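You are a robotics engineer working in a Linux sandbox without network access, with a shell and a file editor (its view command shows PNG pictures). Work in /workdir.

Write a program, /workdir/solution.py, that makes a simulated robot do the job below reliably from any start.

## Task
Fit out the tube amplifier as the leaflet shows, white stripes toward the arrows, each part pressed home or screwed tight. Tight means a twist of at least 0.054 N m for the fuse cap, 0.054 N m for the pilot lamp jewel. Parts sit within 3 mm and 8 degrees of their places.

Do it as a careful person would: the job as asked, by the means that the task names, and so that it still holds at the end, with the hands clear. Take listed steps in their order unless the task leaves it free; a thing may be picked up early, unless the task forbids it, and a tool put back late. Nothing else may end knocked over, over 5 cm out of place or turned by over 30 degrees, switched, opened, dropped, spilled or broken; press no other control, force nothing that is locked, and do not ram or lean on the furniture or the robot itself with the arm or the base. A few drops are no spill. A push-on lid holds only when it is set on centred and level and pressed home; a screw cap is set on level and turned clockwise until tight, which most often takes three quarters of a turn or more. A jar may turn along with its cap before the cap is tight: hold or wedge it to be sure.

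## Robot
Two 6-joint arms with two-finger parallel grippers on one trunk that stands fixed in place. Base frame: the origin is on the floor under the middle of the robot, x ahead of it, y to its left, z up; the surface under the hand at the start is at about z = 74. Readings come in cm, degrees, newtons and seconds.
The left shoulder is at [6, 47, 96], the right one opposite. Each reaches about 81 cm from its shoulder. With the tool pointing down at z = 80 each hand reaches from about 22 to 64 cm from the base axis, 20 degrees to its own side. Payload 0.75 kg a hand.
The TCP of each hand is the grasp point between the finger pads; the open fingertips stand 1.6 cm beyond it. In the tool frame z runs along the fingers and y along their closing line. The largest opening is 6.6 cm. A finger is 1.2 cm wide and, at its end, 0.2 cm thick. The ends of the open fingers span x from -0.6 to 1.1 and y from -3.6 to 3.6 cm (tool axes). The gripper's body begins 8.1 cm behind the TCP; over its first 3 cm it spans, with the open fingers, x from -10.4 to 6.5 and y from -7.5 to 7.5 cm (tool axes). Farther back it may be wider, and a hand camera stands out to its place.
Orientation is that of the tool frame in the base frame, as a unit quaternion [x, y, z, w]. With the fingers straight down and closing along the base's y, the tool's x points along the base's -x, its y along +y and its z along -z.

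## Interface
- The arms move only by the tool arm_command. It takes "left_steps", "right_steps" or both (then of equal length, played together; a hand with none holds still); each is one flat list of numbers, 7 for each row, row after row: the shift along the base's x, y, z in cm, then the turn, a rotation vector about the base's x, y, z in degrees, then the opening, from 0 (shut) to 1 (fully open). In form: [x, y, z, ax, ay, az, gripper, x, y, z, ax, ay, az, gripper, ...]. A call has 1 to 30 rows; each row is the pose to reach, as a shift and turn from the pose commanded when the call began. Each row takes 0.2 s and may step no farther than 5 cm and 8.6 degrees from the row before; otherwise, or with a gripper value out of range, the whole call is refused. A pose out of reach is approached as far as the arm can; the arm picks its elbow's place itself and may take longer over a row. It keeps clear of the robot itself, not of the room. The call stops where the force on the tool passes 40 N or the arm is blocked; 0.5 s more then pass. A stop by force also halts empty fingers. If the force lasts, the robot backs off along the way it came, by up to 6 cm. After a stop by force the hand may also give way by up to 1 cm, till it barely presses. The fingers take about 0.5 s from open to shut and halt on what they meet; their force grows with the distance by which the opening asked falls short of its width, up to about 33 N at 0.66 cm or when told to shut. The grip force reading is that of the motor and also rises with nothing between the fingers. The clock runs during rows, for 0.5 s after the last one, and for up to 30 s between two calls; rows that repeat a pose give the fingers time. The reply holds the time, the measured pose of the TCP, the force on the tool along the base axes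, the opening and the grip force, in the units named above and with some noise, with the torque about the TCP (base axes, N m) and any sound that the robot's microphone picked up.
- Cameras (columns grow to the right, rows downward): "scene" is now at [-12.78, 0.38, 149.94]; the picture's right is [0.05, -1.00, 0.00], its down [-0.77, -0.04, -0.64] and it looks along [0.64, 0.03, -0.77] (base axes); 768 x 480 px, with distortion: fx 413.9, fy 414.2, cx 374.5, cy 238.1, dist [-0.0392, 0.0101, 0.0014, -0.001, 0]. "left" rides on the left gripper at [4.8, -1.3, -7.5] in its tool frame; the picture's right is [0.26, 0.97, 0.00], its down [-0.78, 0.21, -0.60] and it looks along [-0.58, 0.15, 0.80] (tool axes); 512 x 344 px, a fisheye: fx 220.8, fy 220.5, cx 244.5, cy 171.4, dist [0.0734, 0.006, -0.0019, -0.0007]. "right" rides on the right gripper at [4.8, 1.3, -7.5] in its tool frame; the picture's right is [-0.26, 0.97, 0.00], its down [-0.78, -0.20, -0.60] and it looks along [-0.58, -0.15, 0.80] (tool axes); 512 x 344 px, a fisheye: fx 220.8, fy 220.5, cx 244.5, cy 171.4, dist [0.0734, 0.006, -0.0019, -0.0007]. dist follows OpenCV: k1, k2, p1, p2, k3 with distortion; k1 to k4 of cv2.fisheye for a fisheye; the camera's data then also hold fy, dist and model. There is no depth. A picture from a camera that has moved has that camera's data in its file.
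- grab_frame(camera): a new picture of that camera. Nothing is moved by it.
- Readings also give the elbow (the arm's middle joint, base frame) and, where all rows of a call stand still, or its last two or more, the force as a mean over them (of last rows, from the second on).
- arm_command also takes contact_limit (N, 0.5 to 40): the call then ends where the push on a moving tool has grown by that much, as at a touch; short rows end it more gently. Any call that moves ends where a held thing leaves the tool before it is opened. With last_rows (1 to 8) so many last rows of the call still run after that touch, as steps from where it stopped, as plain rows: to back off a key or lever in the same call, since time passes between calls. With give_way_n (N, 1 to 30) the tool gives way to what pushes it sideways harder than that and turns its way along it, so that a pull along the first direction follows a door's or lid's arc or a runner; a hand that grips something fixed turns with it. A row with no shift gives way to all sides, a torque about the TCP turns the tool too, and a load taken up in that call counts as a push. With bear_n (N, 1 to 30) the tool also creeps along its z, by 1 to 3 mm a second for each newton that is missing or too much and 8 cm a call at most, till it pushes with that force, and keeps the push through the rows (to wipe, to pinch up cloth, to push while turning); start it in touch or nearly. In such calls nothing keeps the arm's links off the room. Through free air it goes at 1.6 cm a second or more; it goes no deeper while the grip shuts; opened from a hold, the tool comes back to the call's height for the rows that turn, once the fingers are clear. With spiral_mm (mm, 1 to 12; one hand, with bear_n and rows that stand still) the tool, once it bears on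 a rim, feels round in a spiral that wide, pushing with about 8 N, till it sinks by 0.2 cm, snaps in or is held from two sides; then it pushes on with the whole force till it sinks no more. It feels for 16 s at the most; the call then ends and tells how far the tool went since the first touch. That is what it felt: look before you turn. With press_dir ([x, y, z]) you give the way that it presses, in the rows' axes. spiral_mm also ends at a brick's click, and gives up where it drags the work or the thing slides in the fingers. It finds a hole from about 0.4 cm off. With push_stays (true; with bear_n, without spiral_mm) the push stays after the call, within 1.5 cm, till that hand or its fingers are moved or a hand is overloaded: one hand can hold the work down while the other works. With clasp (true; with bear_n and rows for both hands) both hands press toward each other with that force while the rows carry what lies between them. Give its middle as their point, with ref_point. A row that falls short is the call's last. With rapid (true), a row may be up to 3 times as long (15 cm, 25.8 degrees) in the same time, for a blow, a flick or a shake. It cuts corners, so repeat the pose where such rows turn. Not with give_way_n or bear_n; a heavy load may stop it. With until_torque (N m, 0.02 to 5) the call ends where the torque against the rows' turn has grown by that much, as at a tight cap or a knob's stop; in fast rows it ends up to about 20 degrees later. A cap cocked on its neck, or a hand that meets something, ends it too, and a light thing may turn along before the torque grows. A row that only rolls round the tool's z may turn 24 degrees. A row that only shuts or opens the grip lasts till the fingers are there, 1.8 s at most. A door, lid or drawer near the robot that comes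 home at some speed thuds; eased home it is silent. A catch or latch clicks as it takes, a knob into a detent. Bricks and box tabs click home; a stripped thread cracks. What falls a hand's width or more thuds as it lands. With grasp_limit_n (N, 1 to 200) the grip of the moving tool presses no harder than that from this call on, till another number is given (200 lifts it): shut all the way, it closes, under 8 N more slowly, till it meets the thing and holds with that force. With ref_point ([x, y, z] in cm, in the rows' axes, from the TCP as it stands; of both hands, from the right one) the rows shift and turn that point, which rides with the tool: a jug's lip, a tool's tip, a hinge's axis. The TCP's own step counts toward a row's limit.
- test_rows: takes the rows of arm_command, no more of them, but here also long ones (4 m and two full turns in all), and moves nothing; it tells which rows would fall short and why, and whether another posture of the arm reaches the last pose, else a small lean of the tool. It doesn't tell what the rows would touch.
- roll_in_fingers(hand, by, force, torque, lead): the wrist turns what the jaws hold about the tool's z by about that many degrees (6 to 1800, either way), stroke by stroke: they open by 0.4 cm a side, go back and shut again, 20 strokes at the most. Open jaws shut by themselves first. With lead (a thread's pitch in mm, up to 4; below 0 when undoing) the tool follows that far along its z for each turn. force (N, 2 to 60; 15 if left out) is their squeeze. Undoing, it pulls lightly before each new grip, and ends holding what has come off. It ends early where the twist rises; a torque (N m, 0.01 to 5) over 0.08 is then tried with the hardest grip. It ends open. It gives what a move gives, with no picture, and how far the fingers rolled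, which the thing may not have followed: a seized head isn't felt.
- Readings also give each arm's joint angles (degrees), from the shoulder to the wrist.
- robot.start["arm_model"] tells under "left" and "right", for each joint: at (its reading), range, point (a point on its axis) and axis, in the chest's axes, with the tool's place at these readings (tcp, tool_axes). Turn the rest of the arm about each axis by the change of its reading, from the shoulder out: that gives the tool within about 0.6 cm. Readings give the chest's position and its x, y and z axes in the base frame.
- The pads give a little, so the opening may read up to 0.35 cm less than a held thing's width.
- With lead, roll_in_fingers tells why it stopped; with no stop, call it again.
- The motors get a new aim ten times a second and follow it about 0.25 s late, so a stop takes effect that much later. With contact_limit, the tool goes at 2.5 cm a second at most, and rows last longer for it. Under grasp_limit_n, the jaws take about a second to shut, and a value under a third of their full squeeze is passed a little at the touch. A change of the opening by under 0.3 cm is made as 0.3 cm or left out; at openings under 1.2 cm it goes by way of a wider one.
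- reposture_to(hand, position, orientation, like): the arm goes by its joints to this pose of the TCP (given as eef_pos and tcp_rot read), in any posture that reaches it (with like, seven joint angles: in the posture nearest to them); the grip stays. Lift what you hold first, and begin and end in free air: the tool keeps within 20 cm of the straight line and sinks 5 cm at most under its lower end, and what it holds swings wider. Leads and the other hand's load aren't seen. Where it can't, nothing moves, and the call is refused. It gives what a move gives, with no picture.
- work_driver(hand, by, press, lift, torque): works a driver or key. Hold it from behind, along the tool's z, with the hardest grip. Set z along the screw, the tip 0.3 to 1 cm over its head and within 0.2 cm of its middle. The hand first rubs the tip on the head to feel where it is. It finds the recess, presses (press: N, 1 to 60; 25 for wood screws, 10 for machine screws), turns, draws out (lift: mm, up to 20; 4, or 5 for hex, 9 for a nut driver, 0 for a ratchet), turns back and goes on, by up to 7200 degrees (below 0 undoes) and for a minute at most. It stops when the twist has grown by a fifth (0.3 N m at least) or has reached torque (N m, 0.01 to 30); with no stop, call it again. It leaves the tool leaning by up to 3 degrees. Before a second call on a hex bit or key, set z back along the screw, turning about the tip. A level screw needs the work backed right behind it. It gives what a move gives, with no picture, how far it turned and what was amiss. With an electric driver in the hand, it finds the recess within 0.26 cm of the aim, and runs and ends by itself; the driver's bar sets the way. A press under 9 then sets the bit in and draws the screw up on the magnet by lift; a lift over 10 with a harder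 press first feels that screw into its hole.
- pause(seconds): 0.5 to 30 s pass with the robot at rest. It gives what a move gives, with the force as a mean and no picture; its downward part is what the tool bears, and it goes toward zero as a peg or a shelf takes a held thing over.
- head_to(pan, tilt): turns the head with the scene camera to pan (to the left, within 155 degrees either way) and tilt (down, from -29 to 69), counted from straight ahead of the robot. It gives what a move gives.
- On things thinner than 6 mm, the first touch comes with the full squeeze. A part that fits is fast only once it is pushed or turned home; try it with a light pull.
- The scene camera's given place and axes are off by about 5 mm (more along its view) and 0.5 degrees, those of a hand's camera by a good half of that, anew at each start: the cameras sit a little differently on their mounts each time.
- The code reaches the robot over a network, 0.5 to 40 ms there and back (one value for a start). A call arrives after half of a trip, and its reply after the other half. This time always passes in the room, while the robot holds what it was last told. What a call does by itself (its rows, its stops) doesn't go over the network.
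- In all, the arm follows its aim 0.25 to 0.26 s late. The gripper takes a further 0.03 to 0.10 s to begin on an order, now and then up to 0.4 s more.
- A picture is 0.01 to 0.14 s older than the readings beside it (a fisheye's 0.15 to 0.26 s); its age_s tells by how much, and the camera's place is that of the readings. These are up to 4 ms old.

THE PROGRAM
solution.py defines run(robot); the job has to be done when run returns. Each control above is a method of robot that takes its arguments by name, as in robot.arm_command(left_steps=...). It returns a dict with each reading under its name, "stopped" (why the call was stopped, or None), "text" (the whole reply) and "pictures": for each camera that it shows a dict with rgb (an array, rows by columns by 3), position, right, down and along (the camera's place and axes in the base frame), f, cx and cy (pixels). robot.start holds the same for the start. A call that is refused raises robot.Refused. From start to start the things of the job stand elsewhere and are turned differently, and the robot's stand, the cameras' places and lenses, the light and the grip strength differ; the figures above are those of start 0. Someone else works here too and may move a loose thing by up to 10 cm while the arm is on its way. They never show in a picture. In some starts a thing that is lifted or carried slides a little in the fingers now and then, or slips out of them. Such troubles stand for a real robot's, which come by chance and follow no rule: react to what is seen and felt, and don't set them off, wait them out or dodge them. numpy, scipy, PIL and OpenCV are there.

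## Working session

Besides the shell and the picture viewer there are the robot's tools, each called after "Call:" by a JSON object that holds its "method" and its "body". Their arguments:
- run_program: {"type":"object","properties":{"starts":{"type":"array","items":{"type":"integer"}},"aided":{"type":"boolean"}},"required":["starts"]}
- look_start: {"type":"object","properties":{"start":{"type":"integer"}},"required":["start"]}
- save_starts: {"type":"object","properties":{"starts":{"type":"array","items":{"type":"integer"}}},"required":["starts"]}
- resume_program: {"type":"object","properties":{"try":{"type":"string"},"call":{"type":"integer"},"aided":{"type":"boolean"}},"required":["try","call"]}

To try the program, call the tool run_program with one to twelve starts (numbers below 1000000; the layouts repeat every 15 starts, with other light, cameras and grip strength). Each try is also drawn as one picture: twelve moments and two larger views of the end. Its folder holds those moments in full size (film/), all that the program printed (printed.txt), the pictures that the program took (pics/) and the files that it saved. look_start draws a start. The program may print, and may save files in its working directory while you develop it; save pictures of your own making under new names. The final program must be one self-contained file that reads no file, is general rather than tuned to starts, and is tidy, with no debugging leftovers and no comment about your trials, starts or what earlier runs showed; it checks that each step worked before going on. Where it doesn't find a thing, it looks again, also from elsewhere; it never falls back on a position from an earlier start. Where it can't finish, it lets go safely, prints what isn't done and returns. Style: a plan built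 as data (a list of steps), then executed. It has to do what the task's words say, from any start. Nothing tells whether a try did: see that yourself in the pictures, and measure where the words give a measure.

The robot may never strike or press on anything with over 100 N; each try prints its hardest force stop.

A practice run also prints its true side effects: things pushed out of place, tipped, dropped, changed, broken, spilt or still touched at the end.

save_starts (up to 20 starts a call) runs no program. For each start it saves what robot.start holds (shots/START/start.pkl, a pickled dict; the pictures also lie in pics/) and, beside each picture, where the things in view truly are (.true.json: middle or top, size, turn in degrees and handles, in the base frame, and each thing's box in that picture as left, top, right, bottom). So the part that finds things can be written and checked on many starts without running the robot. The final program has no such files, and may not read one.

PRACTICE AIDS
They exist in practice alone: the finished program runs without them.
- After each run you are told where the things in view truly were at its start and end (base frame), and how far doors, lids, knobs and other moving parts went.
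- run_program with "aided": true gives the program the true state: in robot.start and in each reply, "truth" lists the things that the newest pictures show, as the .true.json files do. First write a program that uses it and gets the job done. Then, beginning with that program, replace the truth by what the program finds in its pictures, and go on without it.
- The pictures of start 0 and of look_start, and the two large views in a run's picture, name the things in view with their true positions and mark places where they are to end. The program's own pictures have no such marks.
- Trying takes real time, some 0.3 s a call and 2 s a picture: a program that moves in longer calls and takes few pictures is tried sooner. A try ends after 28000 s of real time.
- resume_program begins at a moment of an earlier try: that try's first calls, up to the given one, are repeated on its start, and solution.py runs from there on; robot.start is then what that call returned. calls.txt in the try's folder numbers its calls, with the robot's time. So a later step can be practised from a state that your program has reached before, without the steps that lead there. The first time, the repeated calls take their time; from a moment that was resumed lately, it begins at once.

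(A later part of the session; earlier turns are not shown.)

```bash
cd /workdir; cat src/50_bench.py src/60_planning.py
```

```text
# ---------------------------------------------------------------- what stands where

GROUND = (np.array([18.0, -60.0]), (62, 120), 0.3)  # the corner, size and step of the grid that is searched
FIXTURES = ([(place, 1.7) for place in OCTALS] + [(place, 1.3) for place in NOVALS] + [(place, 0.3) for place in SHAFTS]
            + [(FUSE_HOLDER, 0.65), ((*FUSE_HOLDER[:2], 1.0), 1.1), ((*LAMP[:2], 1.2), 0.6)])
TRANSFORMERS = ((0, 8.4, 0), (17.5, 3.0), PLATE_Z + 6.7)


@dataclass(eq=False)
class Part:
    kind: Kind
    frame: np.ndarray
    sightings: list = field(default_factory=list)  # of its stripe: the frame's yaw, its spread, the strength
    fitted: bool = False

    @property
    def place(self):
        return self.frame[:3, 3]

    def posts(self):
        heights = np.linspace(self.kind.height - 0.05, 0, 16)
        radii = np.maximum.accumulate(self.kind.radius_at(heights - heights[-2] / 2))
        return [(*apply(self.frame, [0, 0, z])[:2], radius, self.place[2] + z)
                for z, radius, above in zip(heights, radii, np.r_[-1, radii]) if radius > above + 0.02]

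    def sight_stripe(self, picture, others):
        turn, spread, strength = find_stripe(self.kind, self.frame, picture, others)
        if strength > 0.04 and spread < rad(4):
            self.sightings.append((yaw_of(self.frame) + turn, spread, strength))
            self.frame = pose(self.place, rot_z(self.stripe()[0]))

    def stripe(self):
        """The yaw that most sightings of the stripe speak for, and by what lead over any other."""
        if not self.sightings:
            return yaw_of(self.frame), 0.0
        yaws, spreads, strengths = np.array(self.sightings).T
        agree = abs(wrap(yaws - yaws[:, None])) < rad(9)
        support = agree @ strengths
        best = np.argmax(support)
        yaw = yaws[best] + np.average(wrap(yaws - yaws[best]), weights=agree[best] * strengths / spreads ** 2)
        return yaw, support[best] - np.max(support[~agree[best]], initial=0)


class Bench:
    """What is known of the chassis, the racks and the parts."""

    def __init__(self):
        self.chassis, self.racks, self.parts, self.bounds = None, {}, [], None

    def others(self, part):
        return [other for other in self.parts if other is not part]

    def waiting(self, kind):
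        return [part for part in self.parts if part.kind is kind and not part.fitted]

    def room(self, without=None):
        posts = [(*apply(self.chassis, place)[:2], radius, PLATE_Z + place[2]) for place, radius in FIXTURES]
        posts += [post for part in self.others(without) for post in part.posts()]
        blocks = [(self.chassis, CHASSIS_HALF, PLATE_Z - FLOOR_SLACK),
                  (self.chassis @ pose(TRANSFORMERS[0]), *TRANSFORMERS[1:])]
        blocks += [(frame, half, RACK_Z - FLOOR_SLACK) for frame, half in self.racks.values()]
        return Room(posts, blocks, self.bounds)

    def taken(self, places):
        """Which level places lie under the chassis or a rack."""
        return np.any([np.all(abs((places - frame[:2, 3]) @ frame[:2, :2]) < half, axis=-1)
                       for frame, half in [(self.chassis, CHASSIS_HALF), *self.racks.values()]], axis=0)

    def find_rack(self, picture, number):
        """Find a rack by the pattern of the parts in it, and add these."""
        (half, members), (corner, size, step) = RACKS[number], GROUND
        places = corner + step * np.indices(np.round(np.array(size) / step).astype(int)).transpose(1, 2, 0)
        maps = {kind: np.clip(probe_map(picture, kind.probe, kind.stand, *GROUND), 0, 1.1) for kind in dict(members)}
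        free = ~self.taken(places)
        for _ in range(4):
            frame, _ = best_placing([(maps[kind] * free, place) for kind, place in members], corner, step,
                                    rad(np.arange(0, 360, 3)))
            parts, fits = [Part(kind, pose(apply(frame, [*place, kind.stand]))) for kind, place in members], []
            for part in parts:
                part.frame, fit, _ = fit_part(part.kind, part.frame, [picture], level_freedom(0.3),
                                              [other for other in parts if other is not part], RACK_Z)
                fits.append(fit / part.kind.clarity)
            if np.mean(fits) > 0.75:
                self.racks[number] = frame, half
                self.parts += parts
                return
            free &= norm(places - frame[:2, 3], axis=-1) > 10

    def find_loose(self, picture, kind):
        """Add the parts of a kind that stand on the table and are not known yet."""
        corner, _, step = GROUND
        missing, found = LOOSE_PARTS[kind] - sum(part.kind is kind for part in self.parts), []
        for place, strength in peaks(probe_map(picture, kind.probe, kind.stand, *GROUND), corner, step, 0.25):
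            if missing and len(found) < 8 and not (self.taken(place) or any(norm(place - part.place[:2]) < 2 for part in self.parts)):
                frame, fit, _ = fit_part(kind, pose([*place, kind.stand]), [picture], level_freedom(0.25), self.parts)
                found.append((strength * fit ** 2, fit, frame))
        for _, fit, frame in sorted(found, key=lambda entry: -entry[0])[:missing]:
            if fit > 0.85 * kind.clarity:
                self.parts.append(Part(kind, frame))

    def search(self, picture):
        """Add what a picture shows of the things that are missing; tells whether all are known now."""
        for number in range(len(RACKS)):
            if number not in self.racks:
                self.find_rack(picture, number)
        for kind in LOOSE_PARTS:
            self.find_loose(picture, kind)
        self.mark_bounds()
        return len(self.parts) == sum(LOOSE_PARTS.values()) + sum(len(members) for _, members in RACKS)

    def mark_bounds(self):
        corners = [apply(frame, [x * half[0], y * half[1], 0]) for x in (-1, 1) for y in (-1, 1)
                   for frame, half in [(self.chassis, CHASSIS_HALF), *self.racks.values()]]
        places = np.array(corners + [part.place for part in self.parts])[:, :2]
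        self.bounds = places.min(axis=0), places.max(axis=0)

    def locate(self, part, pictures, spread):
        """Improve the place of a standing part from close pictures; False if they don't show it there."""
        floor = RACK_Z if part.kind.stand > TABLE_Z else 0.0
        frame, fit, _ = fit_part(part.kind, part.frame, pictures, level_freedom(spread), self.others(part), floor)
        if fit < 0.27:
            return False
        part.frame = frame
        return True

    def chassis_in(self, picture):
        """Where a hand's picture shows the chassis; None if too little of it is in sight."""
        fix = fix_on_chassis(picture, inverse(self.chassis) @ picture.pose, 0.12, rad(0.25), others=self.parts)
        return None if fix is None else picture.pose @ inverse(fix.camera)


# ---------------------------------------------------------------- choosing grips and ways

LEANS, HEADINGS = rad(np.arange(-12, 67, 6)), rad(np.arange(-180, 180, 6))
HEADING_STEP = HEADINGS[1] - HEADINGS[0]
TWIST_COST = 3.0


@dataclass
class Grip:
    """How a hand takes an upright part: at which height over its foot, with what lean and heading."""
    kind: Kind
    height: float
    lean: float
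    heading: float

    @property
    def pad(self):
        """The point of the tool that lies on the part's axis."""
        return np.array([0.08 if self.kind.fastening == "screw" else 0.3, 0.0, 1.0])

    @property
    def width(self):
        return 2 * self.kind.radius_at(self.height)

    @property
    def opening(self):
        return self.width + 1.2

    @property
    def clear(self):
        """How far the hand has to rise to be clear of the part."""
        return self.kind.height - self.height + 2.2

    def tool(self, foot, turn=0.0):
        return tool_pose(foot + self.height * UP, self.heading + turn, self.lean) @ pose(-self.pad)


def awkwardness(arm, room, tool, opening, rise):
    """How badly a tool pose, entered from rise above, suits the arm and the room; infinite where it won't do."""
    joints = arm.joints_for(tool)
    if joints is None:
        return np.inf
    elbow, roll, pitch, spin = np.degrees(joints[2:])
    if elbow < 35 or pitch < 15 or abs(roll) > 110 or abs(spin) > 155 or arm.joints_for(raised(tool, rise)) is None:
        return np.inf
    points = apply(tool, hand_points(opening))
    gap = np.min(room.gaps(points) - LEEWAY)
    if gap < 0:
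        return np.inf
    return (max(0, 3 - elbow / 20) ** 2 + max(0, 2.6 - pitch / 15) ** 2 + (roll / 70) ** 2
            + max(0, 1.6 - 2.5 * gap) ** 2 + (room.trespass(points) / 1.5) ** 2)


def grip_at(kind, index):
    height, lean, heading = index
    return Grip(kind, kind.grips[height], LEANS[lean], HEADINGS[heading % len(HEADINGS)])


def grip_costs(arm, room, kind, foot):
    """The awkwardness of all grips of a part that stands on foot, by height, lean and heading."""
    costs = np.zeros((len(kind.grips), len(LEANS), len(HEADINGS)))
    for index in np.ndindex(costs.shape):
        grip = grip_at(kind, index)
        rise = max(grip.clear, kind.rim - kind.home + 3)
        costs[index] = (awkwardness(arm, room, grip.tool(foot), grip.opening, rise)
                        + ((grip.lean - kind.lean) / rad(40)) ** 2)
    return costs


def cheapest(costs):
    index = np.unravel_index(np.argmin(costs), costs.shape)
    return costs[index], index


def swept(costs, steps):
    """The worst cost on the way from each heading to the one so many steps on."""
    return np.max([np.roll(costs, -step, axis=2) for step in range(min(0, steps), max(0, steps) + 1)], axis=0)


@dataclass
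class Move:
    """Taking a part with a grip and turning it by an angle: on the way to its seat, or only where it stands."""
    cost: float
    part: Part
    grip: Grip
    turn: float
    in_place: bool = False


def plan_move(part, at_part, at_seat, seat):
    """The best next move for a part, from the costs of the grips where it stands and at its seat."""
    kind, count = part.kind, len(HEADINGS)
    if not kind.stripe:
        cost, index = cheapest(at_part + at_seat.min(axis=2, keepdims=True))
        return Move(cost, part, grip_at(kind, index), HEADINGS[np.argmin(at_seat[index[:2]])] - HEADINGS[index[2]])
    turn = wrap(yaw_of(seat) - yaw_of(part.frame))
    needed = round(turn / HEADING_STEP)
    direct = [cheapest(at_part + np.roll(at_seat, -steps, axis=2)) for steps in range(count)]
    moves = [Move(direct[needed % count][0], part, grip_at(kind, direct[needed % count][1]), turn)]
    further = np.arange(-count // 2, count // 2)
    for steps in [*range(-24, -1), *range(2, 25)]:
        cost, index = cheapest(swept(at_part, steps))
        rest = min(direct[(needed - steps - more) % count][0] + (2 * TWIST_COST + abs(more) if more else 0)
                   for more in further)
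        moves.append(Move(TWIST_COST + 0.5 * cost + rest, part, grip_at(kind, index), steps * HEADING_STEP, True))
    return min(moves, key=lambda move: move.cost)


def plumb_line(arm, tool, level):
    """The joints along a tool pose's plumb line, from there up to a level or as far as the arm gets."""
    line = []
    for rise in np.arange(0, max(level - tool[2, 3], 0) + 1.99, 2):
        joints = arm.joints_for(raised(tool, rise))
        if joints is None:
            break
        line.append(joints)
    return line


def find_way(arm, room, goal, points):
    """Three legs of joints that bring points of the tool clear of the room to a pose: up, across and down."""
    start, best = arm.tool, (-np.inf, None)
    for level in np.arange(max(start[2, 3], goal[2, 3]), 110, 2):
        up, down = plumb_line(arm, start, level) or [arm.joints], plumb_line(arm, goal, level)[::-1]
        if not down:
            raise Trouble(f"the {arm.side} arm can't reach there")
        shares = np.linspace(0, 1, 3 + int(norm(difference(goal, start) * [1, 1, 0, 10, 10, 10]) / 2))[:, None]
        for tuck in rad([0, 12, 24]):
            across = up[-1] + shares * (down[0] - up[-1]) + tuck * np.sin(np.pi * shares) * [0, -1, 1.3, 0, -0.3, 0]
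            wanted = np.minimum(2.2, 0.8 + 0.7 * np.minimum(np.arange(len(across)), np.arange(len(across))[::-1]))
            spare = np.inf
            for joints, gap in zip(across, wanted):
                placed = apply(arm.tool_at(joints), points)
                spare = min(spare, room.gaps(placed).min() - gap, 1.5 - room.trespass(placed) if gap > 2 else np.inf)
                if spare < best[0]:
                    break
            if spare >= 0:
                return up, list(across), down
            best = max(best, (spare, (up, list(across), down)), key=lambda entry: entry[0])
    if best[0] < -1.0:
        raise Trouble(f"there is no free way for the {arm.side} arm")
    return best[1]
```

```bash
cd /workdir; cat src/70_fitter.py src/80_plan.py
```

```text
# ---------------------------------------------------------------- doing the job

PARKED = (22.0, 51.0, 105.0)
HEAD_VIEWS = [(0, 48), (18, 52), (-18, 52), (0, 38)]  # pan and tilt in degrees
CALIBRATION_VIEWS = [  # the left tool's place in the chassis frame, its heading and lean in degrees
    ((-10, -6, 15), -20, 10), ((-8, -7, 12), -55, 5), ((-4, -9, 11), -45, 35), ((-13, -6, 12), 10, 30),
    ((-16, -4, 12), -30, -10), ((-15, -6, 11), -75, 20), ((-8, -9, 9), -10, 10), ((-12, -8, 15), -35, 40)]
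SEARCH_VIEWS = [((28, 34, 99), 0), ((30, 12, 99), 0), ((46, 36, 101), 0), ((48, 30, 101), -50)]  # place, heading
SURE_STRIPE = 0.2
HOPS = [(0, 0), (0, 0), (1, 0), (-1, 0), (0, 1), (0, -1), (2, 0), (-2, 0), (1, 1), (-1, -1), (1, -1), (-1, 1)]


@dataclass
class Load:
    """A part in a hand: its pose in the tool frame as first known and as last seen, and where it came from."""
    part: Part
    grip: Grip
    taken: np.ndarray
    held: np.ndarray
    origin: np.ndarray

    @property
    def foot(self):
        return self.held[:3, 3]


def checked(moved, arm):
    if not moved:
        raise Trouble(f"the {arm.side} arm was stopped: {arm.reply['stopped']}")


class Fitter:
    """The robot at the bench."""

    def __init__(self, robot):
        self.robot, self.bench = robot, Bench()
        self.arms = [Arm(robot, side) for side in SHOULDERS]
        self.loads = {}

    # ------------------------------------------------------------ getting about

    def travel(self, arm, goal, opening=None):
        """Bring the tool, with what it holds, to a pose from above."""
        load = self.loads.get(arm)
        points = hand_points(max(arm.opening, opening or 0))
        if load:
            points = np.vstack([points, apply(load.held, hull_points(load.part.kind))])
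        up, across, down = find_way(arm, self.bench.room(load and load.part), goal, points)
        checked(arm.follow(up[1:] + across + down, 2, opening), arm)

    def park(self, arm):
        goal = tool_pose(np.multiply(PARKED, [1, arm.sign, 1]), 0)
        if norm(arm.tool[:3, 3] - goal[:3, 3]) > 5:
            self.travel(arm, goal)

    def clear_for(self, arm):
        for other in self.arms:
            if other is not arm:
                self.park(other)

    # ------------------------------------------------------------ looking round

    def scene(self, pan, tilt):
        self.robot.head_to(pan=pan, tilt=tilt)
        return Picture(self.robot.grab_frame(camera="scene")["pictures"]["scene"])

    def set_up(self):
        """Find the chassis, and calibrate both arms on it."""
        bench, views = self.bench, []
        for arm in self.arms:
            arm.swing_to(arm.joints_for(tool_pose(np.multiply(PARKED, [1, arm.sign, 1]), 0)))
        for view in HEAD_VIEWS:
            if bench.chassis is None:
                bench.chassis = find_chassis(self.scene(*view))
        if bench.chassis is None:
            raise Trouble("the chassis is not to be seen")
        for arm in self.arms:
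            home, count = arm.tool, 0
            arm.line_to(tool_pose([42, 24 * arm.sign, 99], 0, rad(15)))
            for place, heading, lean in CALIBRATION_VIEWS:
                tool = tool_pose(apply(bench.chassis, np.multiply(place, [arm.sign, 1, 1])),
                                 arm.sign * rad(heading), rad(lean))
                while arm.joints_for(tool) is None:
                    tool[:2, 3] += 0.02 * (SHOULDERS[arm.side] - tool[:3, 3])[:2]
                checked(arm.line_to(tool, rest=2), arm)
                picture = arm.look()
                fix = fix_on_chassis(picture, inverse(bench.chassis) @ picture.pose, 1.0, rad(3), 2.0 if count else 3.5)
                if fix is not None:
                    views.append((arm, picture.joints, fix))
                    bench.chassis, count = calibrate(views, bench.chassis), count + 1
            arm.line_to(raised(arm.tool, 4), home)
            if count < 5:
                raise Trouble(f"the {arm.side} hand's camera can't make out the chassis")

    def survey(self):
        """Look for the parts that are not fitted yet: with the head, and if need be with the hands."""
        bench = self.bench
        for arm in self.arms:
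            self.park(arm)
        bench.parts = [part for part in bench.parts if part.fitted or part.kind not in LOOSE_PARTS]
        for view in HEAD_VIEWS:
            picture = self.scene(*view)
            fix = fix_on_chassis(picture, inverse(bench.chassis) @ picture.pose, 0.5, rad(0.6), 2.0, bench.parts)
            if fix is not None:
                picture.pose = bench.chassis @ fix.camera
            if bench.search(picture):
                return
        for arm, (place, heading) in itertools.product(self.arms, SEARCH_VIEWS):
            self.clear_for(arm)
            self.travel(arm, tool_pose(np.multiply(place, [1, arm.sign, 1]), arm.sign * rad(heading), rad(-10)))
            if bench.search(arm.look()):
                return

    def stripe_view(self, arm, part, heading):
        """A tool pose from which the camera sees a part's stripe band closely along a heading; None if none."""
        room, (radius, low, high, _) = self.bench.room(), part.kind.stripe
        ahead = rot_z(heading)[:, 0]
        band = part.place + (low + high) / 2 * UP - radius * ahead
        for distance, slope, askew in itertools.product((12, 14, 16, 18, 21, 24), rad([42, 52, 32, 62]), rad([12, 26])):
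            tool = tool_pose([0, 0, 0], heading, rad(54) - slope + askew)
            eye = band + distance * (np.sin(slope) * UP - np.cos(slope) * ahead)
            tool[:3, 3] = eye - tool[:3, :3] @ arm.camera_in_tool()[:3, 3]
            sight = np.linspace(band - 0.3 * ahead, eye, 20)
            if room.gaps(sight[2:]).min() > 0.2 and awkwardness(arm, room, raised(tool, -1), FULL_OPENING, 6) < 8:
                return tool
        return None

    def inspect(self, arm, part):
        """Look at a part from ever new sides till its stripe is found; its neighbours' are noted on the way."""
        for heading in rad([0, -45, 45, -85, 85, -20, 20, -120, 120]):
            if part.stripe()[1] > SURE_STRIPE:
                return
            tool = self.stripe_view(arm, part, heading)
            if tool is not None:
                self.travel(arm, tool, FULL_OPENING)
                picture = arm.look()
                for other in self.bench.waiting(part.kind):
                    if self.bench.locate(other, [picture], 0.4):
                        other.sight_stripe(picture, self.bench.others(other))

    # ------------------------------------------------------------ taking a part

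    def take(self, arm, part, grip):
        """Grip a standing part."""
        self.travel(arm, raised(grip.tool(part.place), grip.clear), grip.opening)
        pictures = [arm.look()]
        if not self.bench.locate(part, pictures, 0.5):
            raise Trouble(f"the {part.kind.name} is not where it was")
        tool = grip.tool(part.place)
        arm.settle(raised(tool, grip.clear - 0.5), grip.pad, across=0.25, height=0.6, tries=3)
        checked(arm.line_to(raised(tool, 1.0), pace=0.8, rest=2), arm)
        pictures.append(arm.look())
        if not self.bench.locate(part, pictures[1:], 0.15) or not self.bench.locate(part, pictures, 0.1):
            raise Trouble(f"the {part.kind.name} is not between the fingers")
        tool = grip.tool(part.place)
        arm.settle(raised(tool, 0.8), grip.pad, across=0.15, height=0.45, tries=3)
        arm.lower(tool, grip.pad, 0.0, 0.45)
        arm.settle(tool, grip.pad, across=0.12, height=0.2, tries=3)
        arm.set_grip(0)
        if not -0.5 < arm.opening - grip.width < 0.3:
            raise Trouble(f"the fingers did not close on the {part.kind.name}")
        held = inverse(arm.tool) @ part.frame
        held[1, 3] = 0.0
        held[:3, :3] = rot_vec(np.cross(held[:3, 2], held[:3, 2] * [1, 0, 1])) @ held[:3, :3]
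        self.loads[arm] = Load(part, grip, held, held, part.frame)

    def lift(self, arm, height):
        checked(arm.line_to(raised(arm.tool, height), pace=0.7, rest=2), arm)

    def view_load(self, arm, foot_level=None):
        """See how the part lies in the hand. foot_level is the height over the top plate at which it stands.

        Tells where the picture shows the chassis.
        """
        load, picture = self.loads[arm], arm.look()
        kind, tool = load.part.kind, picture.tool
        chassis = self.bench.chassis_in(picture)
        chassis = self.bench.chassis if chassis is None else chassis
        guess, across = tool @ load.taken, tool[:3, 1]
        axis = guess[:3, 2]
        ahead, pivot = np.cross(across, axis), -load.grip.height * axis
        rise = 1.0
        if foot_level is not None:
            ray = apply(guess, [0, 0, kind.height / 2]) - picture.pose[:3, 3]
            excess = apply(inverse(chassis), guess[:3, 3])[2] - foot_level
            guess, rise = nudged(guess, np.r_[-excess * ray / min(ray[2], -0.5 * norm(ray)), 0, 0, 0]), 0.2

        def fit(slide, tilt):
            tilts = [rad(tilt) * across, rad(0.7) * ahead]
            return fit_part(kind, guess, [picture], [np.r_[shift, 0, 0, 0] for shift in
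                                                     (0.1 * across, slide * ahead, rise * slide * axis)]
                            + [np.r_[np.cross(turn, pivot), turn] for turn in tilts], self.bench.others(load.part))

        (frame, score, _), (slid, slid_score, _) = fit(0.08, 0.8), fit(0.4, 6)
        if slid_score > score + 0.1:
            frame, score, load.taken = slid, slid_score, inverse(tool) @ slid
        if score < 0.5 * kind.clarity:
            raise Trouble(f"the {kind.name} is not to be seen in the hand")
        if kind.stripe:
            turn, spread, strength = find_stripe(kind, frame, picture, self.bench.others(load.part))
            if strength > 0.3 and spread < rad(3):
                frame, load.taken = frame @ pose(turn=rot_z(turn)), load.taken @ pose(turn=rot_z(turn))
        load.held = inverse(tool) @ frame
        return chassis

    def let_go(self, arm):
        """Open the fingers and rise clear of the part, which stays as it stands."""
        load = self.loads.pop(arm)
        frame = arm.tool @ load.held
        load.part.frame = pose(frame[:3, 3], rot_z(yaw_of(frame)))
        arm.set_grip(load.grip.opening)
        self.lift(arm, load.grip.clear)

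    def put_back(self, arm, turn=0.0):
        """Stand the held part where it came from, turned by an angle."""
        load = self.loads[arm]
        part, origin = load.part, load.origin
        tool = load.grip.tool(origin[:3, 3], turn)
        tool[:3, 3] += origin[:3, 3] - apply(tool, load.foot)
        if norm(apply(arm.tool, load.foot) - origin[:3, 3]) > 1:
            self.travel(arm, raised(tool, 3.5))
            arm.settle(raised(tool, 2.8), load.foot)
        arm.lower(tool, load.foot, 0.0)
        self.let_go(arm)
        part.frame[:3, 3] = origin[:3, 3]
        part.sightings = [(yaw_of(part.frame), rad(3), 0.5 * SURE_STRIPE)]

    def twist(self, arm, angle):
        """Turn the held part about its upright axis."""
        axis = pose(apply(arm.tool, self.loads[arm].foot))
        count = int(abs(angle) / rad(8)) + 1
        checked(arm.line_to(*[axis @ pose(turn=rot_z(angle * (i + 1) / count)) @ inverse(axis) @ arm.tool
                              for i in range(count)], pace=0.7, rest=2), arm)

    # ------------------------------------------------------------ fitting a part

    def insert(self, arm, seat):
        """Lower the held part into a seat, a pose in the chassis frame; on meeting the rim, aim anew."""
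        load = self.loads[arm]
        kind = load.part.kind
        depth = kind.rim - kind.home
        self.travel(arm, raised(self.bench.chassis @ seat @ inverse(load.held), depth + 2.5))
        chassis = self.view_load(arm)
        tool = chassis @ seat @ inverse(load.held)
        if awkwardness(arm, self.room_at(seat, load.part), tool, load.grip.width, 0) == np.inf:
            raise Trouble(f"the {kind.name} can't be fitted with this grip")
        checked(arm.line_to(raised(tool, depth + 1.2), pace=0.5, rest=2), arm)
        arm.settle(raised(tool, depth + 1.0), load.foot, across=0.2, tries=2)
        chassis = self.view_load(arm)
        for hop in HOPS:
            tool = chassis @ seat @ inverse(load.held)
            tool[:2, 3] += 0.12 * rot_z(load.grip.heading)[:2, :2] @ hop
            arm.settle(raised(tool, depth + 0.7), load.foot)
            height = arm.lower(tool, load.foot, depth - 0.1, max(0.35, depth / 10))
            if height < 0.55 * depth:
                return
            arm.relax()
            chassis = self.view_load(arm, kind.home + height)
            self.lift(arm, depth + 1.1 - height)
        raise Trouble(f"the {kind.name} does not find its seat")

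    def room_at(self, seat, part):
        """The room as it is for a hand at a seat."""
        return self.bench.room(part)

    def fasten(self, arm):
        load = self.loads[arm]
        if load.part.kind.fastening == "snap":
            arm.press(load.foot, 35)
            if not arm.heard("snap", "click"):
                raise Trouble(f"the {load.part.kind.name} does not snap in")
        elif load.part.kind.fastening == "screw":
            self.screw(arm)

    def screw(self, arm):
        pass

    def choose(self, kind, seat):
        """The arm and the move by which a part of this kind gets to its seat most easily."""
        bench, best = self.bench, (None, Move(np.inf, None, None, 0))
        parts = bench.waiting(kind)
        if not parts:
            raise Trouble(f"no {kind.name} is to be seen")
        for arm in sorted(self.arms, key=lambda arm: norm(SHOULDERS[arm.side] - parts[0].place)):
            if best[1].cost < np.inf:
                break
            self.clear_for(arm)
            for part in parts if kind.stripe else []:
                self.inspect(arm, part)
            at_seat = grip_costs(arm, bench.room(), kind, raised(seat, kind.let_go)[:3, 3])
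            for part in parts:
                move = plan_move(part, grip_costs(arm, bench.room(part), kind, part.place), at_seat, seat)
                best = min(best, (arm, move), key=lambda entry: entry[1].cost)
        if best[0] is None:
            raise Trouble(f"no {kind.name} can be brought to its place")
        return best

    def fit(self, kind, spot):
        """Fit a part of a kind at a spot of the chassis."""
        seat = pose([*spot[:2], kind.home])
        for _ in range(4):
            arm, move = self.choose(kind, self.bench.chassis @ seat)
            self.take(arm, move.part, move.grip)
            if not move.in_place:
                break
            self.lift(arm, 0.3)
            self.twist(arm, move.turn)
            self.put_back(arm, move.turn)
        else:
            raise Trouble(f"the {kind.name} can't be turned to suit")
        if not kind.stripe:
            seat = seat @ pose(turn=rot_z(yaw_of(move.part.frame) + move.turn - yaw_of(self.bench.chassis)))
        self.lift(arm, 3.0)
        arm.sounds.clear()
        self.insert(arm, raised(seat, kind.let_go))
        self.fasten(arm)
        self.let_go(arm)
        move.part.frame, move.part.fitted = self.bench.chassis @ seat, True
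        self.check(arm, move.part)

    def check(self, arm, part):
        arm.look()

    def recover(self):
        """After trouble: put back what the hands hold, and look round anew."""
        for arm in self.arms:
            arm.relax()
            if arm in self.loads and arm.opening < 0.5 * self.loads[arm].grip.width:
                self.loads.pop(arm)
            if arm in self.loads:
                self.lift(arm, 2)
                self.put_back(arm)
            elif arm.grip == 0:
                arm.set_grip(4.0)
        self.survey()


# ---------------------------------------------------------------- the plan
# The leaflet's steps in their order; within a step, the far seats come first.

PLAN = [
    ("power tubes", [(POWER, OCTALS[3]), (POWER, OCTALS[2]), (POWER, OCTALS[1]), (POWER, OCTALS[0])]),
    ("rectifier and capacitors", [(RECTIFIER, OCTALS[4]), (CAPACITOR, OCTALS[5]), (CAPACITOR, OCTALS[6])]),
    ("fuse and preamp tubes", [(FUSE, FUSE_HOLDER), (PREAMP, NOVALS[2]), (PREAMP, NOVALS[1]), (PREAMP, NOVALS[0])]),
    ("fuse cap and shields", [(FUSE_CAP, FUSE_HOLDER), (SHIELD, NOVALS[2]), (SHIELD, NOVALS[1]), (SHIELD, NOVALS[0])]),
    ("jewel and knobs", [(JEWEL, LAMP), (KNOB, SHAFTS[0]), (KNOB, SHAFTS[1]), (KNOB, SHAFTS[2])]),
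]
TRIES = 3


def execute(fitter, steps):
    """Work through the steps; tells what could not be done."""
    undone = []
    for title, kind, spot in steps:
        for attempt in range(TRIES):
            try:
                fitter.fit(kind, spot)
                break
            except Trouble as trouble:
                print(f"{title}: {trouble}")
                fitter.recover()
        else:
            undone.append(f"{kind.name} at {spot[:2]}")
    return undone


def run(robot):
    fitter = Fitter(robot)
    fitter.set_up()
    fitter.survey()
    undone = execute(fitter, [(title, kind, spot) for title, fittings in PLAN for kind, spot in fittings])
    for arm in fitter.arms:
        fitter.park(arm)
    print("Not done: " + "; ".join(undone) if undone else "All parts are fitted.")
```

```bash
cd /workdir; cat dev/trace.py dev/harness.py dev/state.py dev/e16.py dev/e17.py; head -5 runs/024_start53/calls.txt; sed -n '235,240p;262,268p' runs/024_start53/calls.txt | cut -c1-200; wc -l runs/024_start53/calls.txt
```

```text
# ---- development tracing (never part of the final program)
import pickle as _pk, base64 as _b64, copy as _copy
KINDS=(POWER,RECTIFIER,CAPACITOR,PREAMP,FUSE,FUSE_CAP,SHIELD,JEWEL,KNOB)
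def kind_named(n): return [k for k in KINDS if k.name==n][0]
TN={POWER:'power',RECTIFIER:'rectif',CAPACITOR:'capac',PREAMP:'preamp',SHIELD:'shield',KNOB:'knob',FUSE:'fuse',FUSE_CAP:'fuse cap',JEWEL:'jewel'}
class _P(_pk.Pickler):
    def persistent_id(s,o):
        if isinstance(o,Kind): return ('kind',o.name)
        if isinstance(o,type) and o.__name__ in('Fitter','Bench','Part','Arm','Load','Grip','Move','Picture'): return ('class',o.__name__)
        if type(o).__name__=='_Rec': return ('robot',0)
def freeze(o):
    import io; f=io.BytesIO(); _P(f,2).dump(o); return f.getvalue()
def thaw(b,robot=None):
    import io; u=_pk.Unpickler(io.BytesIO(b))
    class U(_pk.Unpickler):
        def persistent_load(s,i): return kind_named(i[1]) if i[0]=='kind' else globals()[i[1]] if i[0]=='class' else robot
    return U(io.BytesIO(b)).load()
F=None
def snap(tag):
    for a in F.arms: a.reply={**a.reply,'pictures':{},'truth':None}
    F.robot.note('snap',(tag,freeze(F)))
def say(*a): print('[%d]'%F.robot.n,*a)
def truth_local(kind,near):
    """true foot place in the chassis frame, yaw, tilt"""
    T=F.robot.truth or []; c=[t for t in T if 'chassis' in t['name']]
    if c: F.true_c=pose([*c[0]['centre'][:2],PLATE_Z],rot_z(rad(c[0]['yaw'])))
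    if not hasattr(F,'true_c'): return ''
    w=apply(F.true_c,near); ts=[t for t in T if TN[kind] in t['name'] and norm(np.array(t['centre'][:2])-w[:2])<3]
    if not ts: return ''
    t=ts[0]; l=apply(inverse(F.true_c),[*t['centre'][:2],t['foot_top_z'][0]])
    return 'TRUE d %s yaw %.0f tilt %s'%(l-near,np.degrees(wrap(rad(t['yaw'])-yaw_of(F.true_c))),t['tilt'])
def _wrap(cls,name,before=None,after=None):
    old=getattr(cls,name) if cls else globals()[name]
    def new(*a,**k):
        if before: before(*a,**k)
        r=old(*a,**k)
        if after: after(r,*a,**k)
        return r
    if cls: setattr(cls,name,new)
    else: globals()[name]=new
FITS=[]; FIXES=[]
def _init(r,s,robot):
    global F; F=s
def loc(frame,C=None):
    L=inverse(F.bench.chassis if C is None else C)@frame
    return '%s yaw %.1f tilt %s'%(L[:3,3],np.degrees(yaw_of(L)),np.degrees(L[:2,2]).round(1))
def _fit(s,kind,spot): say('=====',kind.name,spot[:2],'clock %.0f'%s.arms[0].reply['clock'] if 0 else ''); snap(('fit',kind.name,spot))
def _choose(r,s,kind,seat):
    a,m=r; g=m.grip; say('choose',a.side,m.part.place,'cost %.1f h %.1f lean %.0f head %.0f turn %.0f'%(m.cost,g.height,*np.degrees([g.lean,g.heading,m.turn])),'TWIST'*m.in_place)
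def _locate(r,s,part,pictures,spread):
    L=inverse(s.chassis)@part.frame; say(' locate',len(pictures),r,'%.2f'%FITS[-1][1],part.place[:2],truth_local(part.kind,L[:3,3]))
    F.robot.note('locate',(part.kind.name,part.frame,r,FITS[-1][1]))
def _stripe(r,kind,frame,p,others=()):
    y=np.degrees(wrap(yaw_of(frame)+r[0]-yaw_of(F.bench.chassis))); say('  stripe %.1f sd %.1f s %.2f'%(y,np.degrees(r[1]),r[2]))
    F.robot.note('stripe',(kind.name,frame,r,[(o.kind.name,o.frame) for o in others]))
def _view(r,s,arm,foot_level=None):
    l=s.loads[arm]; W=arm.tool@l.held; L=inverse(r)@W
    say(' view',foot_level and round(foot_level,2),'fits %.2f %.2f'%(FITS[-2][1],FITS[-1][1]),'moved',W[:3,3]-apply(arm.tool,l.taken[:3,3]),'marks',FIXES[-1] and FIXES[-1].marks,difference(r@pose(L[:3,3]),s.bench.chassis@pose(L[:3,3]))[:3],'at',loc(W,r),truth_local(l.part.kind,L[:3,3]))
    F.robot.note('view',(l.part.kind.name,W,arm.tool@l.taken,r,FITS[-2][:2],FITS[-1][:2]))
def _lower(r,a,tool,point,*x,**k): say(' lower h %.2f off'%r,(apply(a.tool,point)-apply(tool,point))[:2],'rot',np.degrees(difference(a.tool,tool)[3:]).round(1),'F',a.force)
def _press(r,a,point,*x,**k): say(' pressed',loc(a.tool@F.loads[a].held),a.sounds)
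def _check(r,s,arm,part): say(' END',truth_local(part.kind,apply(inverse(s.bench.chassis),part.place)))
_wrap(Fitter,'__init__',None,_init); _wrap(Fitter,'fit',_fit); _wrap(Fitter,'choose',None,_choose); _wrap(Bench,'locate',None,_locate)
_wrap(None,'fit_part',None,lambda r,*a,**k:FITS.append(r)); _wrap(None,'fix_on_chassis',None,lambda r,*a,**k:FIXES.append(r)); _wrap(None,'find_stripe',None,_stripe)
_wrap(Fitter,'view_load',None,_view); _wrap(Arm,'lower',None,_lower); _wrap(Arm,'press',None,_press); _wrap(Fitter,'check',None,_check)
_wrap(Fitter,'take',None,lambda r,s,arm,part,grip:say(' took opening %.2f of %.2f'%(arm.opening,grip.width),'pad off',apply(arm.tool,grip.pad)-part.place-grip.height*UP))
_wrap(Fitter,'fasten',lambda s,arm:snap(('fasten',arm.side)))
_wrap(Fitter,'survey',None,lambda r,s:say('survey',len(s.bench.parts),s.bench.chassis[:2,3],[(p.kind.name[:6],p.place[:2].round(1).tolist()) for p in s.bench.parts if p.kind in LOOSE_PARTS and not p.fitted]))
_wrap(Arm,'look',None,lambda r,a:F.robot.note('look',(a.side,r.pose,r.hands)))
def resumed(robot):
    global F; F=thaw(_b64.b64decode(STATE),robot)
    for a in F.arms: a.take(robot.start)
    return F
STEPS=[(t,k,s) for t,fs in PLAN for k,s in fs]


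# ---- development harness
import pickle as _pickle, traceback as _tb, time as _time, zlib as _zlib
np.set_printoptions(precision=2,suppress=True,linewidth=200)
class _Rec:
    def __init__(s,r):
        s._r=r; s.start=r.start; s.Refused=r.Refused; s.n=0; s.truth=r.start.get('truth'); s.f=open('log.pkl','wb'); s._put('start',{},r.start)
    def _put(s,name,kw,rep):
        rep=dict(rep); rep['pictures']={c:{**p,'rgb':None} for c,p in rep.get('pictures',{}).items()}
        _pickle.dump((s.n,name,kw,rep),s.f); s.f.flush()
    def note(s,name,obj): _pickle.dump((s.n,'note:'+name,None,obj),s.f); s.f.flush()
    def __getattr__(s,name):
        def f(**kw):
            s.n+=1; rep=getattr(s._r,name)(**kw); s._put(name,kw,rep)
            if name!='grab_frame' and extras(rep).replace('stops so far','').count(':')>int('stops so far' in rep['text']) and 'truth' not in extras(rep): print('   [%d]'%s.n,extras(rep)[:300])
            if 'truth' in rep: s.truth=rep['truth']
            return rep
        return f
    def __reduce__(s): return (int,())
def extras(rep):
    std=('eef_pos','tcp_rot','wrist_force','moment','opening','finger_force','joint angles','elbow','chest','head pan','clock','joints allow','mean force')
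    return ' | '.join(l for l in rep['text'].split('\n') if not any(k in l.split(':')[0] for k in std))
_run=run
def run(robot):
    r=_Rec(robot); t=_time.time()
    try: _run(r)
    except Exception: _tb.print_exc(file=__import__('sys').stdout)
    print('real time %.0f, cpu %.0f, calls %d'%(_time.time()-t,_time.process_time(),r.n))
import sys,pickle,base64; sys.path.insert(0,'/workdir/dev')
from logs import load
S=[(n,r) for n,nm,k,r in load(sys.argv[1]) if nm=='note:snap']
if len(sys.argv)<3: print([(n,r[0]) for n,r in S])
else: open('/workdir/dev/st.py','w').write('STATE=%r\n'%base64.b64encode([r for n,r in S if n==int(sys.argv[2])][-1][1]))
def stroke(arm,grip,foot,h0,h1,push=0,step=6,**opt):
    n=int(abs(h1-h0)/rad(step))+1; T=arm.tool; aims=[]; before=arm.joints
    for i in range(n):
        q=arm.joints_for(Grip(grip.kind,grip.height,grip.lean,h0+(h1-h0)*(i+1)/n).tool(foot))
        arm.way=np.clip((q-before)/rad(.03),-1,1); before=q
        aims.append(q+lead(q,arm.way)-0.01*push*arm.effect([0,0,1])[2]/STIFFNESS)
    ok=arm.send(aims,2,**opt); d=difference(arm.tool,T)
    return ok,np.degrees(d[5])
def rep(arm,tag,pad,seat):
    say(tag,'pad',apply(arm.tool,pad)-seat,'M',arm.reply[arm.side+'_moment'],'F',arm.force,'open %.2f'%arm.opening,'gf',arm.reply[arm.side+'_finger_force'],arm.reply['stopped'] or '')
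def see(f,arm,kind,seat,z):
    p=arm.look(); C=f.bench.chassis_in(p); ok=C is not None; C=f.bench.chassis if C is None else C
    S=C@inverse(f.bench.chassis)@pose(seat)
    Fr,sc,_=fit_part(kind,raised(S,z),[p],np.diag([.02,.02,.2,rad(.3),rad(.3),0])[:5]); say('   see',loc(Fr,C),'%.2f'%sc,ok)
def screw(f,arm):
    l=f.loads[arm]; kind=l.part.kind; seat=apply(f.bench.chassis,[*LAMP[:2],0]); pad=l.grip.pad; g=l.grip
    rep(arm,'start',pad,seat); see(f,arm,kind,seat,.6); z=apply(arm.tool,pad)[2]-g.height-seat[2]
    for j in range(11):
        for k in range(3):
            ok,d=stroke(arm,g,seat+z*UP,rad(78-54*k),rad(24-54*k),push=3); rep(arm,'roll %d %d %.1f'%(j,k,d),pad,seat)
        arm.relax(); arm.set_grip(g.width+.8); z=max(.35,z-.04)
        stroke(arm,g,seat+z*UP,rad(-84),rad(0)); see(f,arm,kind,seat,z); stroke(arm,g,seat+z*UP,rad(0),rad(78))
        arm.settle(Grip(kind,g.height,0,rad(78)).tool(seat+z*UP),pad,across=.1,height=.12)
        arm.set_grip(0,grasp_limit_n=10); arm.set_grip(0)
    snap('jewel end')
Fitter.screw=screw
_pm=plan_move
def plan_move(part,at_part,at_seat,seat):
    if part.kind.fastening=='screw':
        l,h=(0,78)
        m=np.full(at_seat.shape,np.inf); m[:,np.argmin(abs(LEANS-rad(l))),np.argmin(abs(HEADINGS-rad(h)))]=0; at_seat=m
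    return _pm(part,at_part,at_seat,seat)
def run(robot):
    f=resumed(robot); arm=f.arms[1]; seat=apply(f.bench.chassis,[*FUSE_HOLDER[:2],0]); g=Grip(FUSE_CAP,1.8,rad(30),rad(20)); z=1.15
    f.travel(arm,raised(g.tool(seat+z*UP),3),2.8); arm.line_to(raised(g.tool(seat+z*UP),.5),pace=.7)
    for k in range(16):
        arm.settle(g.tool(seat+z*UP),g.pad,across=.1,height=.2,tries=3); arm.set_grip(0,grasp_limit_n=10); 
        ok,d=stroke(arm,g,seat+z*UP,rad(20),rad(-40),push=2); rep(arm,'stroke %d %.1f'%(k,d),g.pad,seat)
        arm.relax(); arm.set_grip(2.8); see(f,arm,FUSE_CAP,seat,z); stroke(arm,g,seat+z*UP,rad(-40),rad(20))
    snap('cap end'); f.lift(arm,5)
    print(execute(f,[s for s in STEPS if s[1] in (JEWEL,)]))
def stroke(arm,grip,foot,h0,h1,push=0,step=6,**opt):
    n=int(abs(h1-h0)/rad(step))+1; T=arm.tool; aims=[]; before=arm.joints
    for i in range(n):
        q=arm.joints_for(Grip(grip.kind,grip.height,grip.lean,h0+(h1-h0)*(i+1)/n).tool(foot))
        arm.way=np.clip((q-before)/rad(.03),-1,1); before=q
        aims.append(q+lead(q,arm.way)-0.01*push*arm.effect([0,0,1])[2]/STIFFNESS)
    ok=arm.send(aims,2,**opt); d=difference(arm.tool,T)
    return ok,np.degrees(d[5])
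def rep(arm,tag,pad,seat):
    say(tag,'pad',apply(arm.tool,pad)-seat,'M',arm.reply[arm.side+'_moment'],'F',arm.force,'open %.2f'%arm.opening,'gf',arm.reply[arm.side+'_finger_force'],arm.reply['stopped'] or '')
def see(f,arm,kind,seat,z):
    p=arm.look(); C=f.bench.chassis_in(p); ok=C is not None; C=f.bench.chassis if C is None else C
    S=C@inverse(f.bench.chassis)@pose(seat)
    Fr,sc,_=fit_part(kind,raised(S,z),[p],np.diag([.02,.02,.2,rad(.3),rad(.3),0])[:5]); say('   see',loc(Fr,C),'%.2f'%sc,ok)
def twist(arm,n=8):
    v=[]
    for i in range(n): arm.take(arm.robot.pause(seconds=.5)); v.append(-arm.read_pose[:3,2]@arm.reply[arm.side+'_moment'])
    return '%.3f sd %.3f'%(np.mean(v),np.std(v))
def series(f,arm,kind,g,seat,z,h0,h1):
    for force,ut in ((10,0),(15,0),(15,.04),(20,0),(20,.08),(26,0),(200,.12),(200,0),(200,0),(10,0)):
        arm.settle(Grip(kind,g.height,g.lean,h0).tool(seat+z*UP),g.pad,across=.1,height=.15,tries=4); arm.set_grip(0,grasp_limit_n=force)
        ok,d=stroke(arm,g,seat+z*UP,h0,h1,push=2,**({'until_torque':ut} if ut else {})); rep(arm,'%s %d %.2f: %.1f twist %s'%(kind.name,force,ut,d,twist(arm)),g.pad,seat)
        arm.relax(); arm.set_grip(2.9); see(f,arm,kind,seat,z); stroke(arm,g,seat+z*UP,h0+rad(d),h0)
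    f.lift(arm,6)
def run(robot):
    f=resumed(robot); arm=f.arms[0]; f.loads.clear(); arm.set_grip(2.9)
    series(f,arm,JEWEL,Grip(JEWEL,.8,0,0),apply(f.bench.chassis,[*LAMP[:2],0]),.43,rad(78),rad(10)); f.park(arm)
    arm=f.arms[1]; seat=apply(f.bench.chassis,[*FUSE_HOLDER[:2],0]); g=Grip(FUSE_CAP,1.8,rad(30),rad(20)); z=1.17
    f.travel(arm,raised(g.tool(seat+z*UP),3),2.8); arm.line_to(raised(g.tool(seat+z*UP),.5),pace=.7)
    series(f,arm,FUSE_CAP,g,seat,z,rad(20),rad(-30))
1 2.0 s reposture_to
2 4.0 s reposture_to
3 5.1 s head_to
4 5.1 s grab_frame
5 8.8 s arm_command
235 373.8 s arm_command
236 376.1 s arm_command
237 376.1 s grab_frame
238 378.1 s arm_command
239 380.0 s arm_command
240 381.1 s arm_command
262 419.3 s arm_command
263 422.7 s arm_command
264 423.6 s arm_command
265 425.5 s arm_command
266 425.5 s grab_frame
267 428.5 s arm_command
268 429.6 s arm_command
505 runs/024_start53/calls.txt
```

```bash
cd /workdir; python3 dev/state.py 024_start53; cat dev/logs.py; tail -3 runs/024_start53/calls.txt
```

```text
[(118, 'cap end'), (119, ('fit', 'jewel', (-15.0, -9.0, 1.1))), (139, ('fasten', 'left')), (265, 'jewel end')]
import sys,pickle,glob,os; sys.path.insert(0,'/workdir/dev')
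from lib import *; from mont import mont
np.set_printoptions(precision=2,suppress=True,linewidth=220)
def load(run):
    f=open(f'/workdir/runs/{run}/log.pkl','rb'); out=[]
    while True:
        try: out.append(pickle.load(f))
        except EOFError: return out
def picfiles(run,cam):
    return sorted(glob.glob(f'/workdir/runs/{run}/pics/*_{cam}.png'),key=lambda a:int(os.path.basename(a).split('_')[0]))
def pictures(run,log=None):
    """call number -> Picture"""
    log=log or load(run); out={}; fs={c:picfiles(run,c) for c in ('left','right','scene')}; k={c:0 for c in fs}
    if not log[0][3]['pictures']:
        for c in fs: k[c]=len(fs[c])-sum(c in r.get('pictures',{}) for n,nm,kw,r in log if not nm.startswith('note'))
    for n,name,kw,rep in log:
        if name.startswith('note'): continue
        if 'left_eef_pos' in rep: last=rep
        for c,p in rep.get('pictures',{}).items():
            if k[c]>=len(fs[c]): continue
            out[(n,c) if name=='start' else n]=(c,p,fs[c][k[c]],last); k[c]+=1
    return out
def getpic(e):
    c,p,f=e[:3]; P=Picture({**p,'rgb':cv2.imread(f)[...,::-1]}); P.cam=c; P.file=f; return P
def readpose(rep,h): return pose(rep[h+'_eef_pos'],Rotation.from_quat(rep[h+'_tcp_rot']).as_matrix())
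class FakeRobot:
    def __init__(s,start): s.start=start
def arms_of(log,n=None):
    st=[r for k,nm,kw,r in log if nm=='note:state' and (n is None or k<=n)][-1]; arms={}
    for s in st[0]:
        a=arms[s]=Arm.__new__(Arm); a.side=s; a.sign=1 if s=='left' else -1
        a.errors,a.mount,a.aim,a.way=st[0][s][:4]; a.sounds=[]; a.take(log[0][3])
    return (arms,)+tuple(st[1:])
def posed(e,arms):
    p=getpic(e); a=arms[p.cam]; a.take(e[3]); p.joints=a.joints; p.opening=a.opening; p.tool=a.tool_at(p.joints); p.pose=p.tool@a.camera_in_tool(); p.hands=[(p.tool,p.opening)]; return p
def canvas(p,s=3,gamma=0.7):
    im=np.clip(255*(p.rgb[...,::-1]/255.)**gamma,0,255).astype(np.uint8); return cv2.resize(im,None,fx=s,fy=s,interpolation=cv2.INTER_CUBIC)
def draw(im,px,s=3,col=(0,255,0),closed=False):
    cv2.polylines(im,[np.round(((np.asarray(px)+.5)*s-.5)*16).astype(np.int32)],closed,col,1,cv2.LINE_AA,4)
def ring(r,z,n=40):
    a=np.linspace(0,2*np.pi,n); return np.c_[r*np.cos(a),r*np.sin(a),z+0*a]
def truth_at(log,n):
    return [r for k,nm,kw,r in log if k<=n and not nm.startswith('note') and 'truth' in r][-1]['truth']

def crop(im,p,pt,half,s):
    u,v=p.project(np.array(pt,float)); u=int(np.clip(u*s,0,im.shape[1]));v=int(np.clip(v*s,0,im.shape[0])); im=cv2.copyMakeBorder(im,half,half,half,half,0); return im[v:v+2*half,u:u+2*half].copy()
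def overlay(p,kind,F,s=5,half=200,gamma=0.75,both=False):
    im=canvas(p,s,gamma); raw=im.copy(); pcs=apply(F,edges_of(kind,apply(inverse(F),p.pose[:3,3])))
    hid=np.zeros(len(pcs),bool)
    for t,o in p.hands: hid|=behind_fingers(p,pcs,t,o).any(axis=1)
    for c,h in zip(pcs,hid): draw(im,p.project(c[1:3]),s,(0,0,255) if h else (0,255,0))
    c=apply(F,[0,0,kind.height/2])
    return np.hstack([crop(raw,p,c,half,s),crop(im,p,c,half,s)]) if both else crop(im,p,c,half,s)

from types import SimpleNamespace as NS
KINDS={k.name:k for k in (POWER,RECTIFIER,CAPACITOR,PREAMP,FUSE,FUSE_CAP,SHIELD,JEWEL,KNOB)}
TN={POWER:'power',RECTIFIER:'rectif',CAPACITOR:'capac',PREAMP:'preamp',SHIELD:'shield',KNOB:'knob',FUSE:'fuse',FUSE_CAP:'fuse cap',JEWEL:'jewel'}
class Run:
    def __init__(s,run):
        s.name=run=run if '_' in run else [os.path.basename(r) for r in glob.glob('/workdir/runs/*_start'+run)][-1]
        s.log=load(run); s.P=pictures(run,s.log); s.looks={n:r for n,nm,k,r in s.log if nm=='note:look'}
        s.replies={n:r for n,nm,k,r in s.log if not nm.startswith('note')}
    def notes(s,name): return [(n,r) for n,nm,k,r in s.log if nm=='note:'+name]
    def pic(s,n):
        p=getpic(s.P[n])
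        if n in s.looks: _,p.pose,p.hands=s.looks[n]; p.tool,p.opening=p.hands[0]
        return p
    def truth(s,n,kind,place):
        ts=[t for t in s.replies[n].get('truth',[]) if TN[kind] in t['name'] and norm(np.array(t['centre'][:2])-place[:2])<2.5]
        return ts[0] if ts else None
503 881.2 s arm_command
504 883.5 s arm_command
505 883.5 s grab_frame
```

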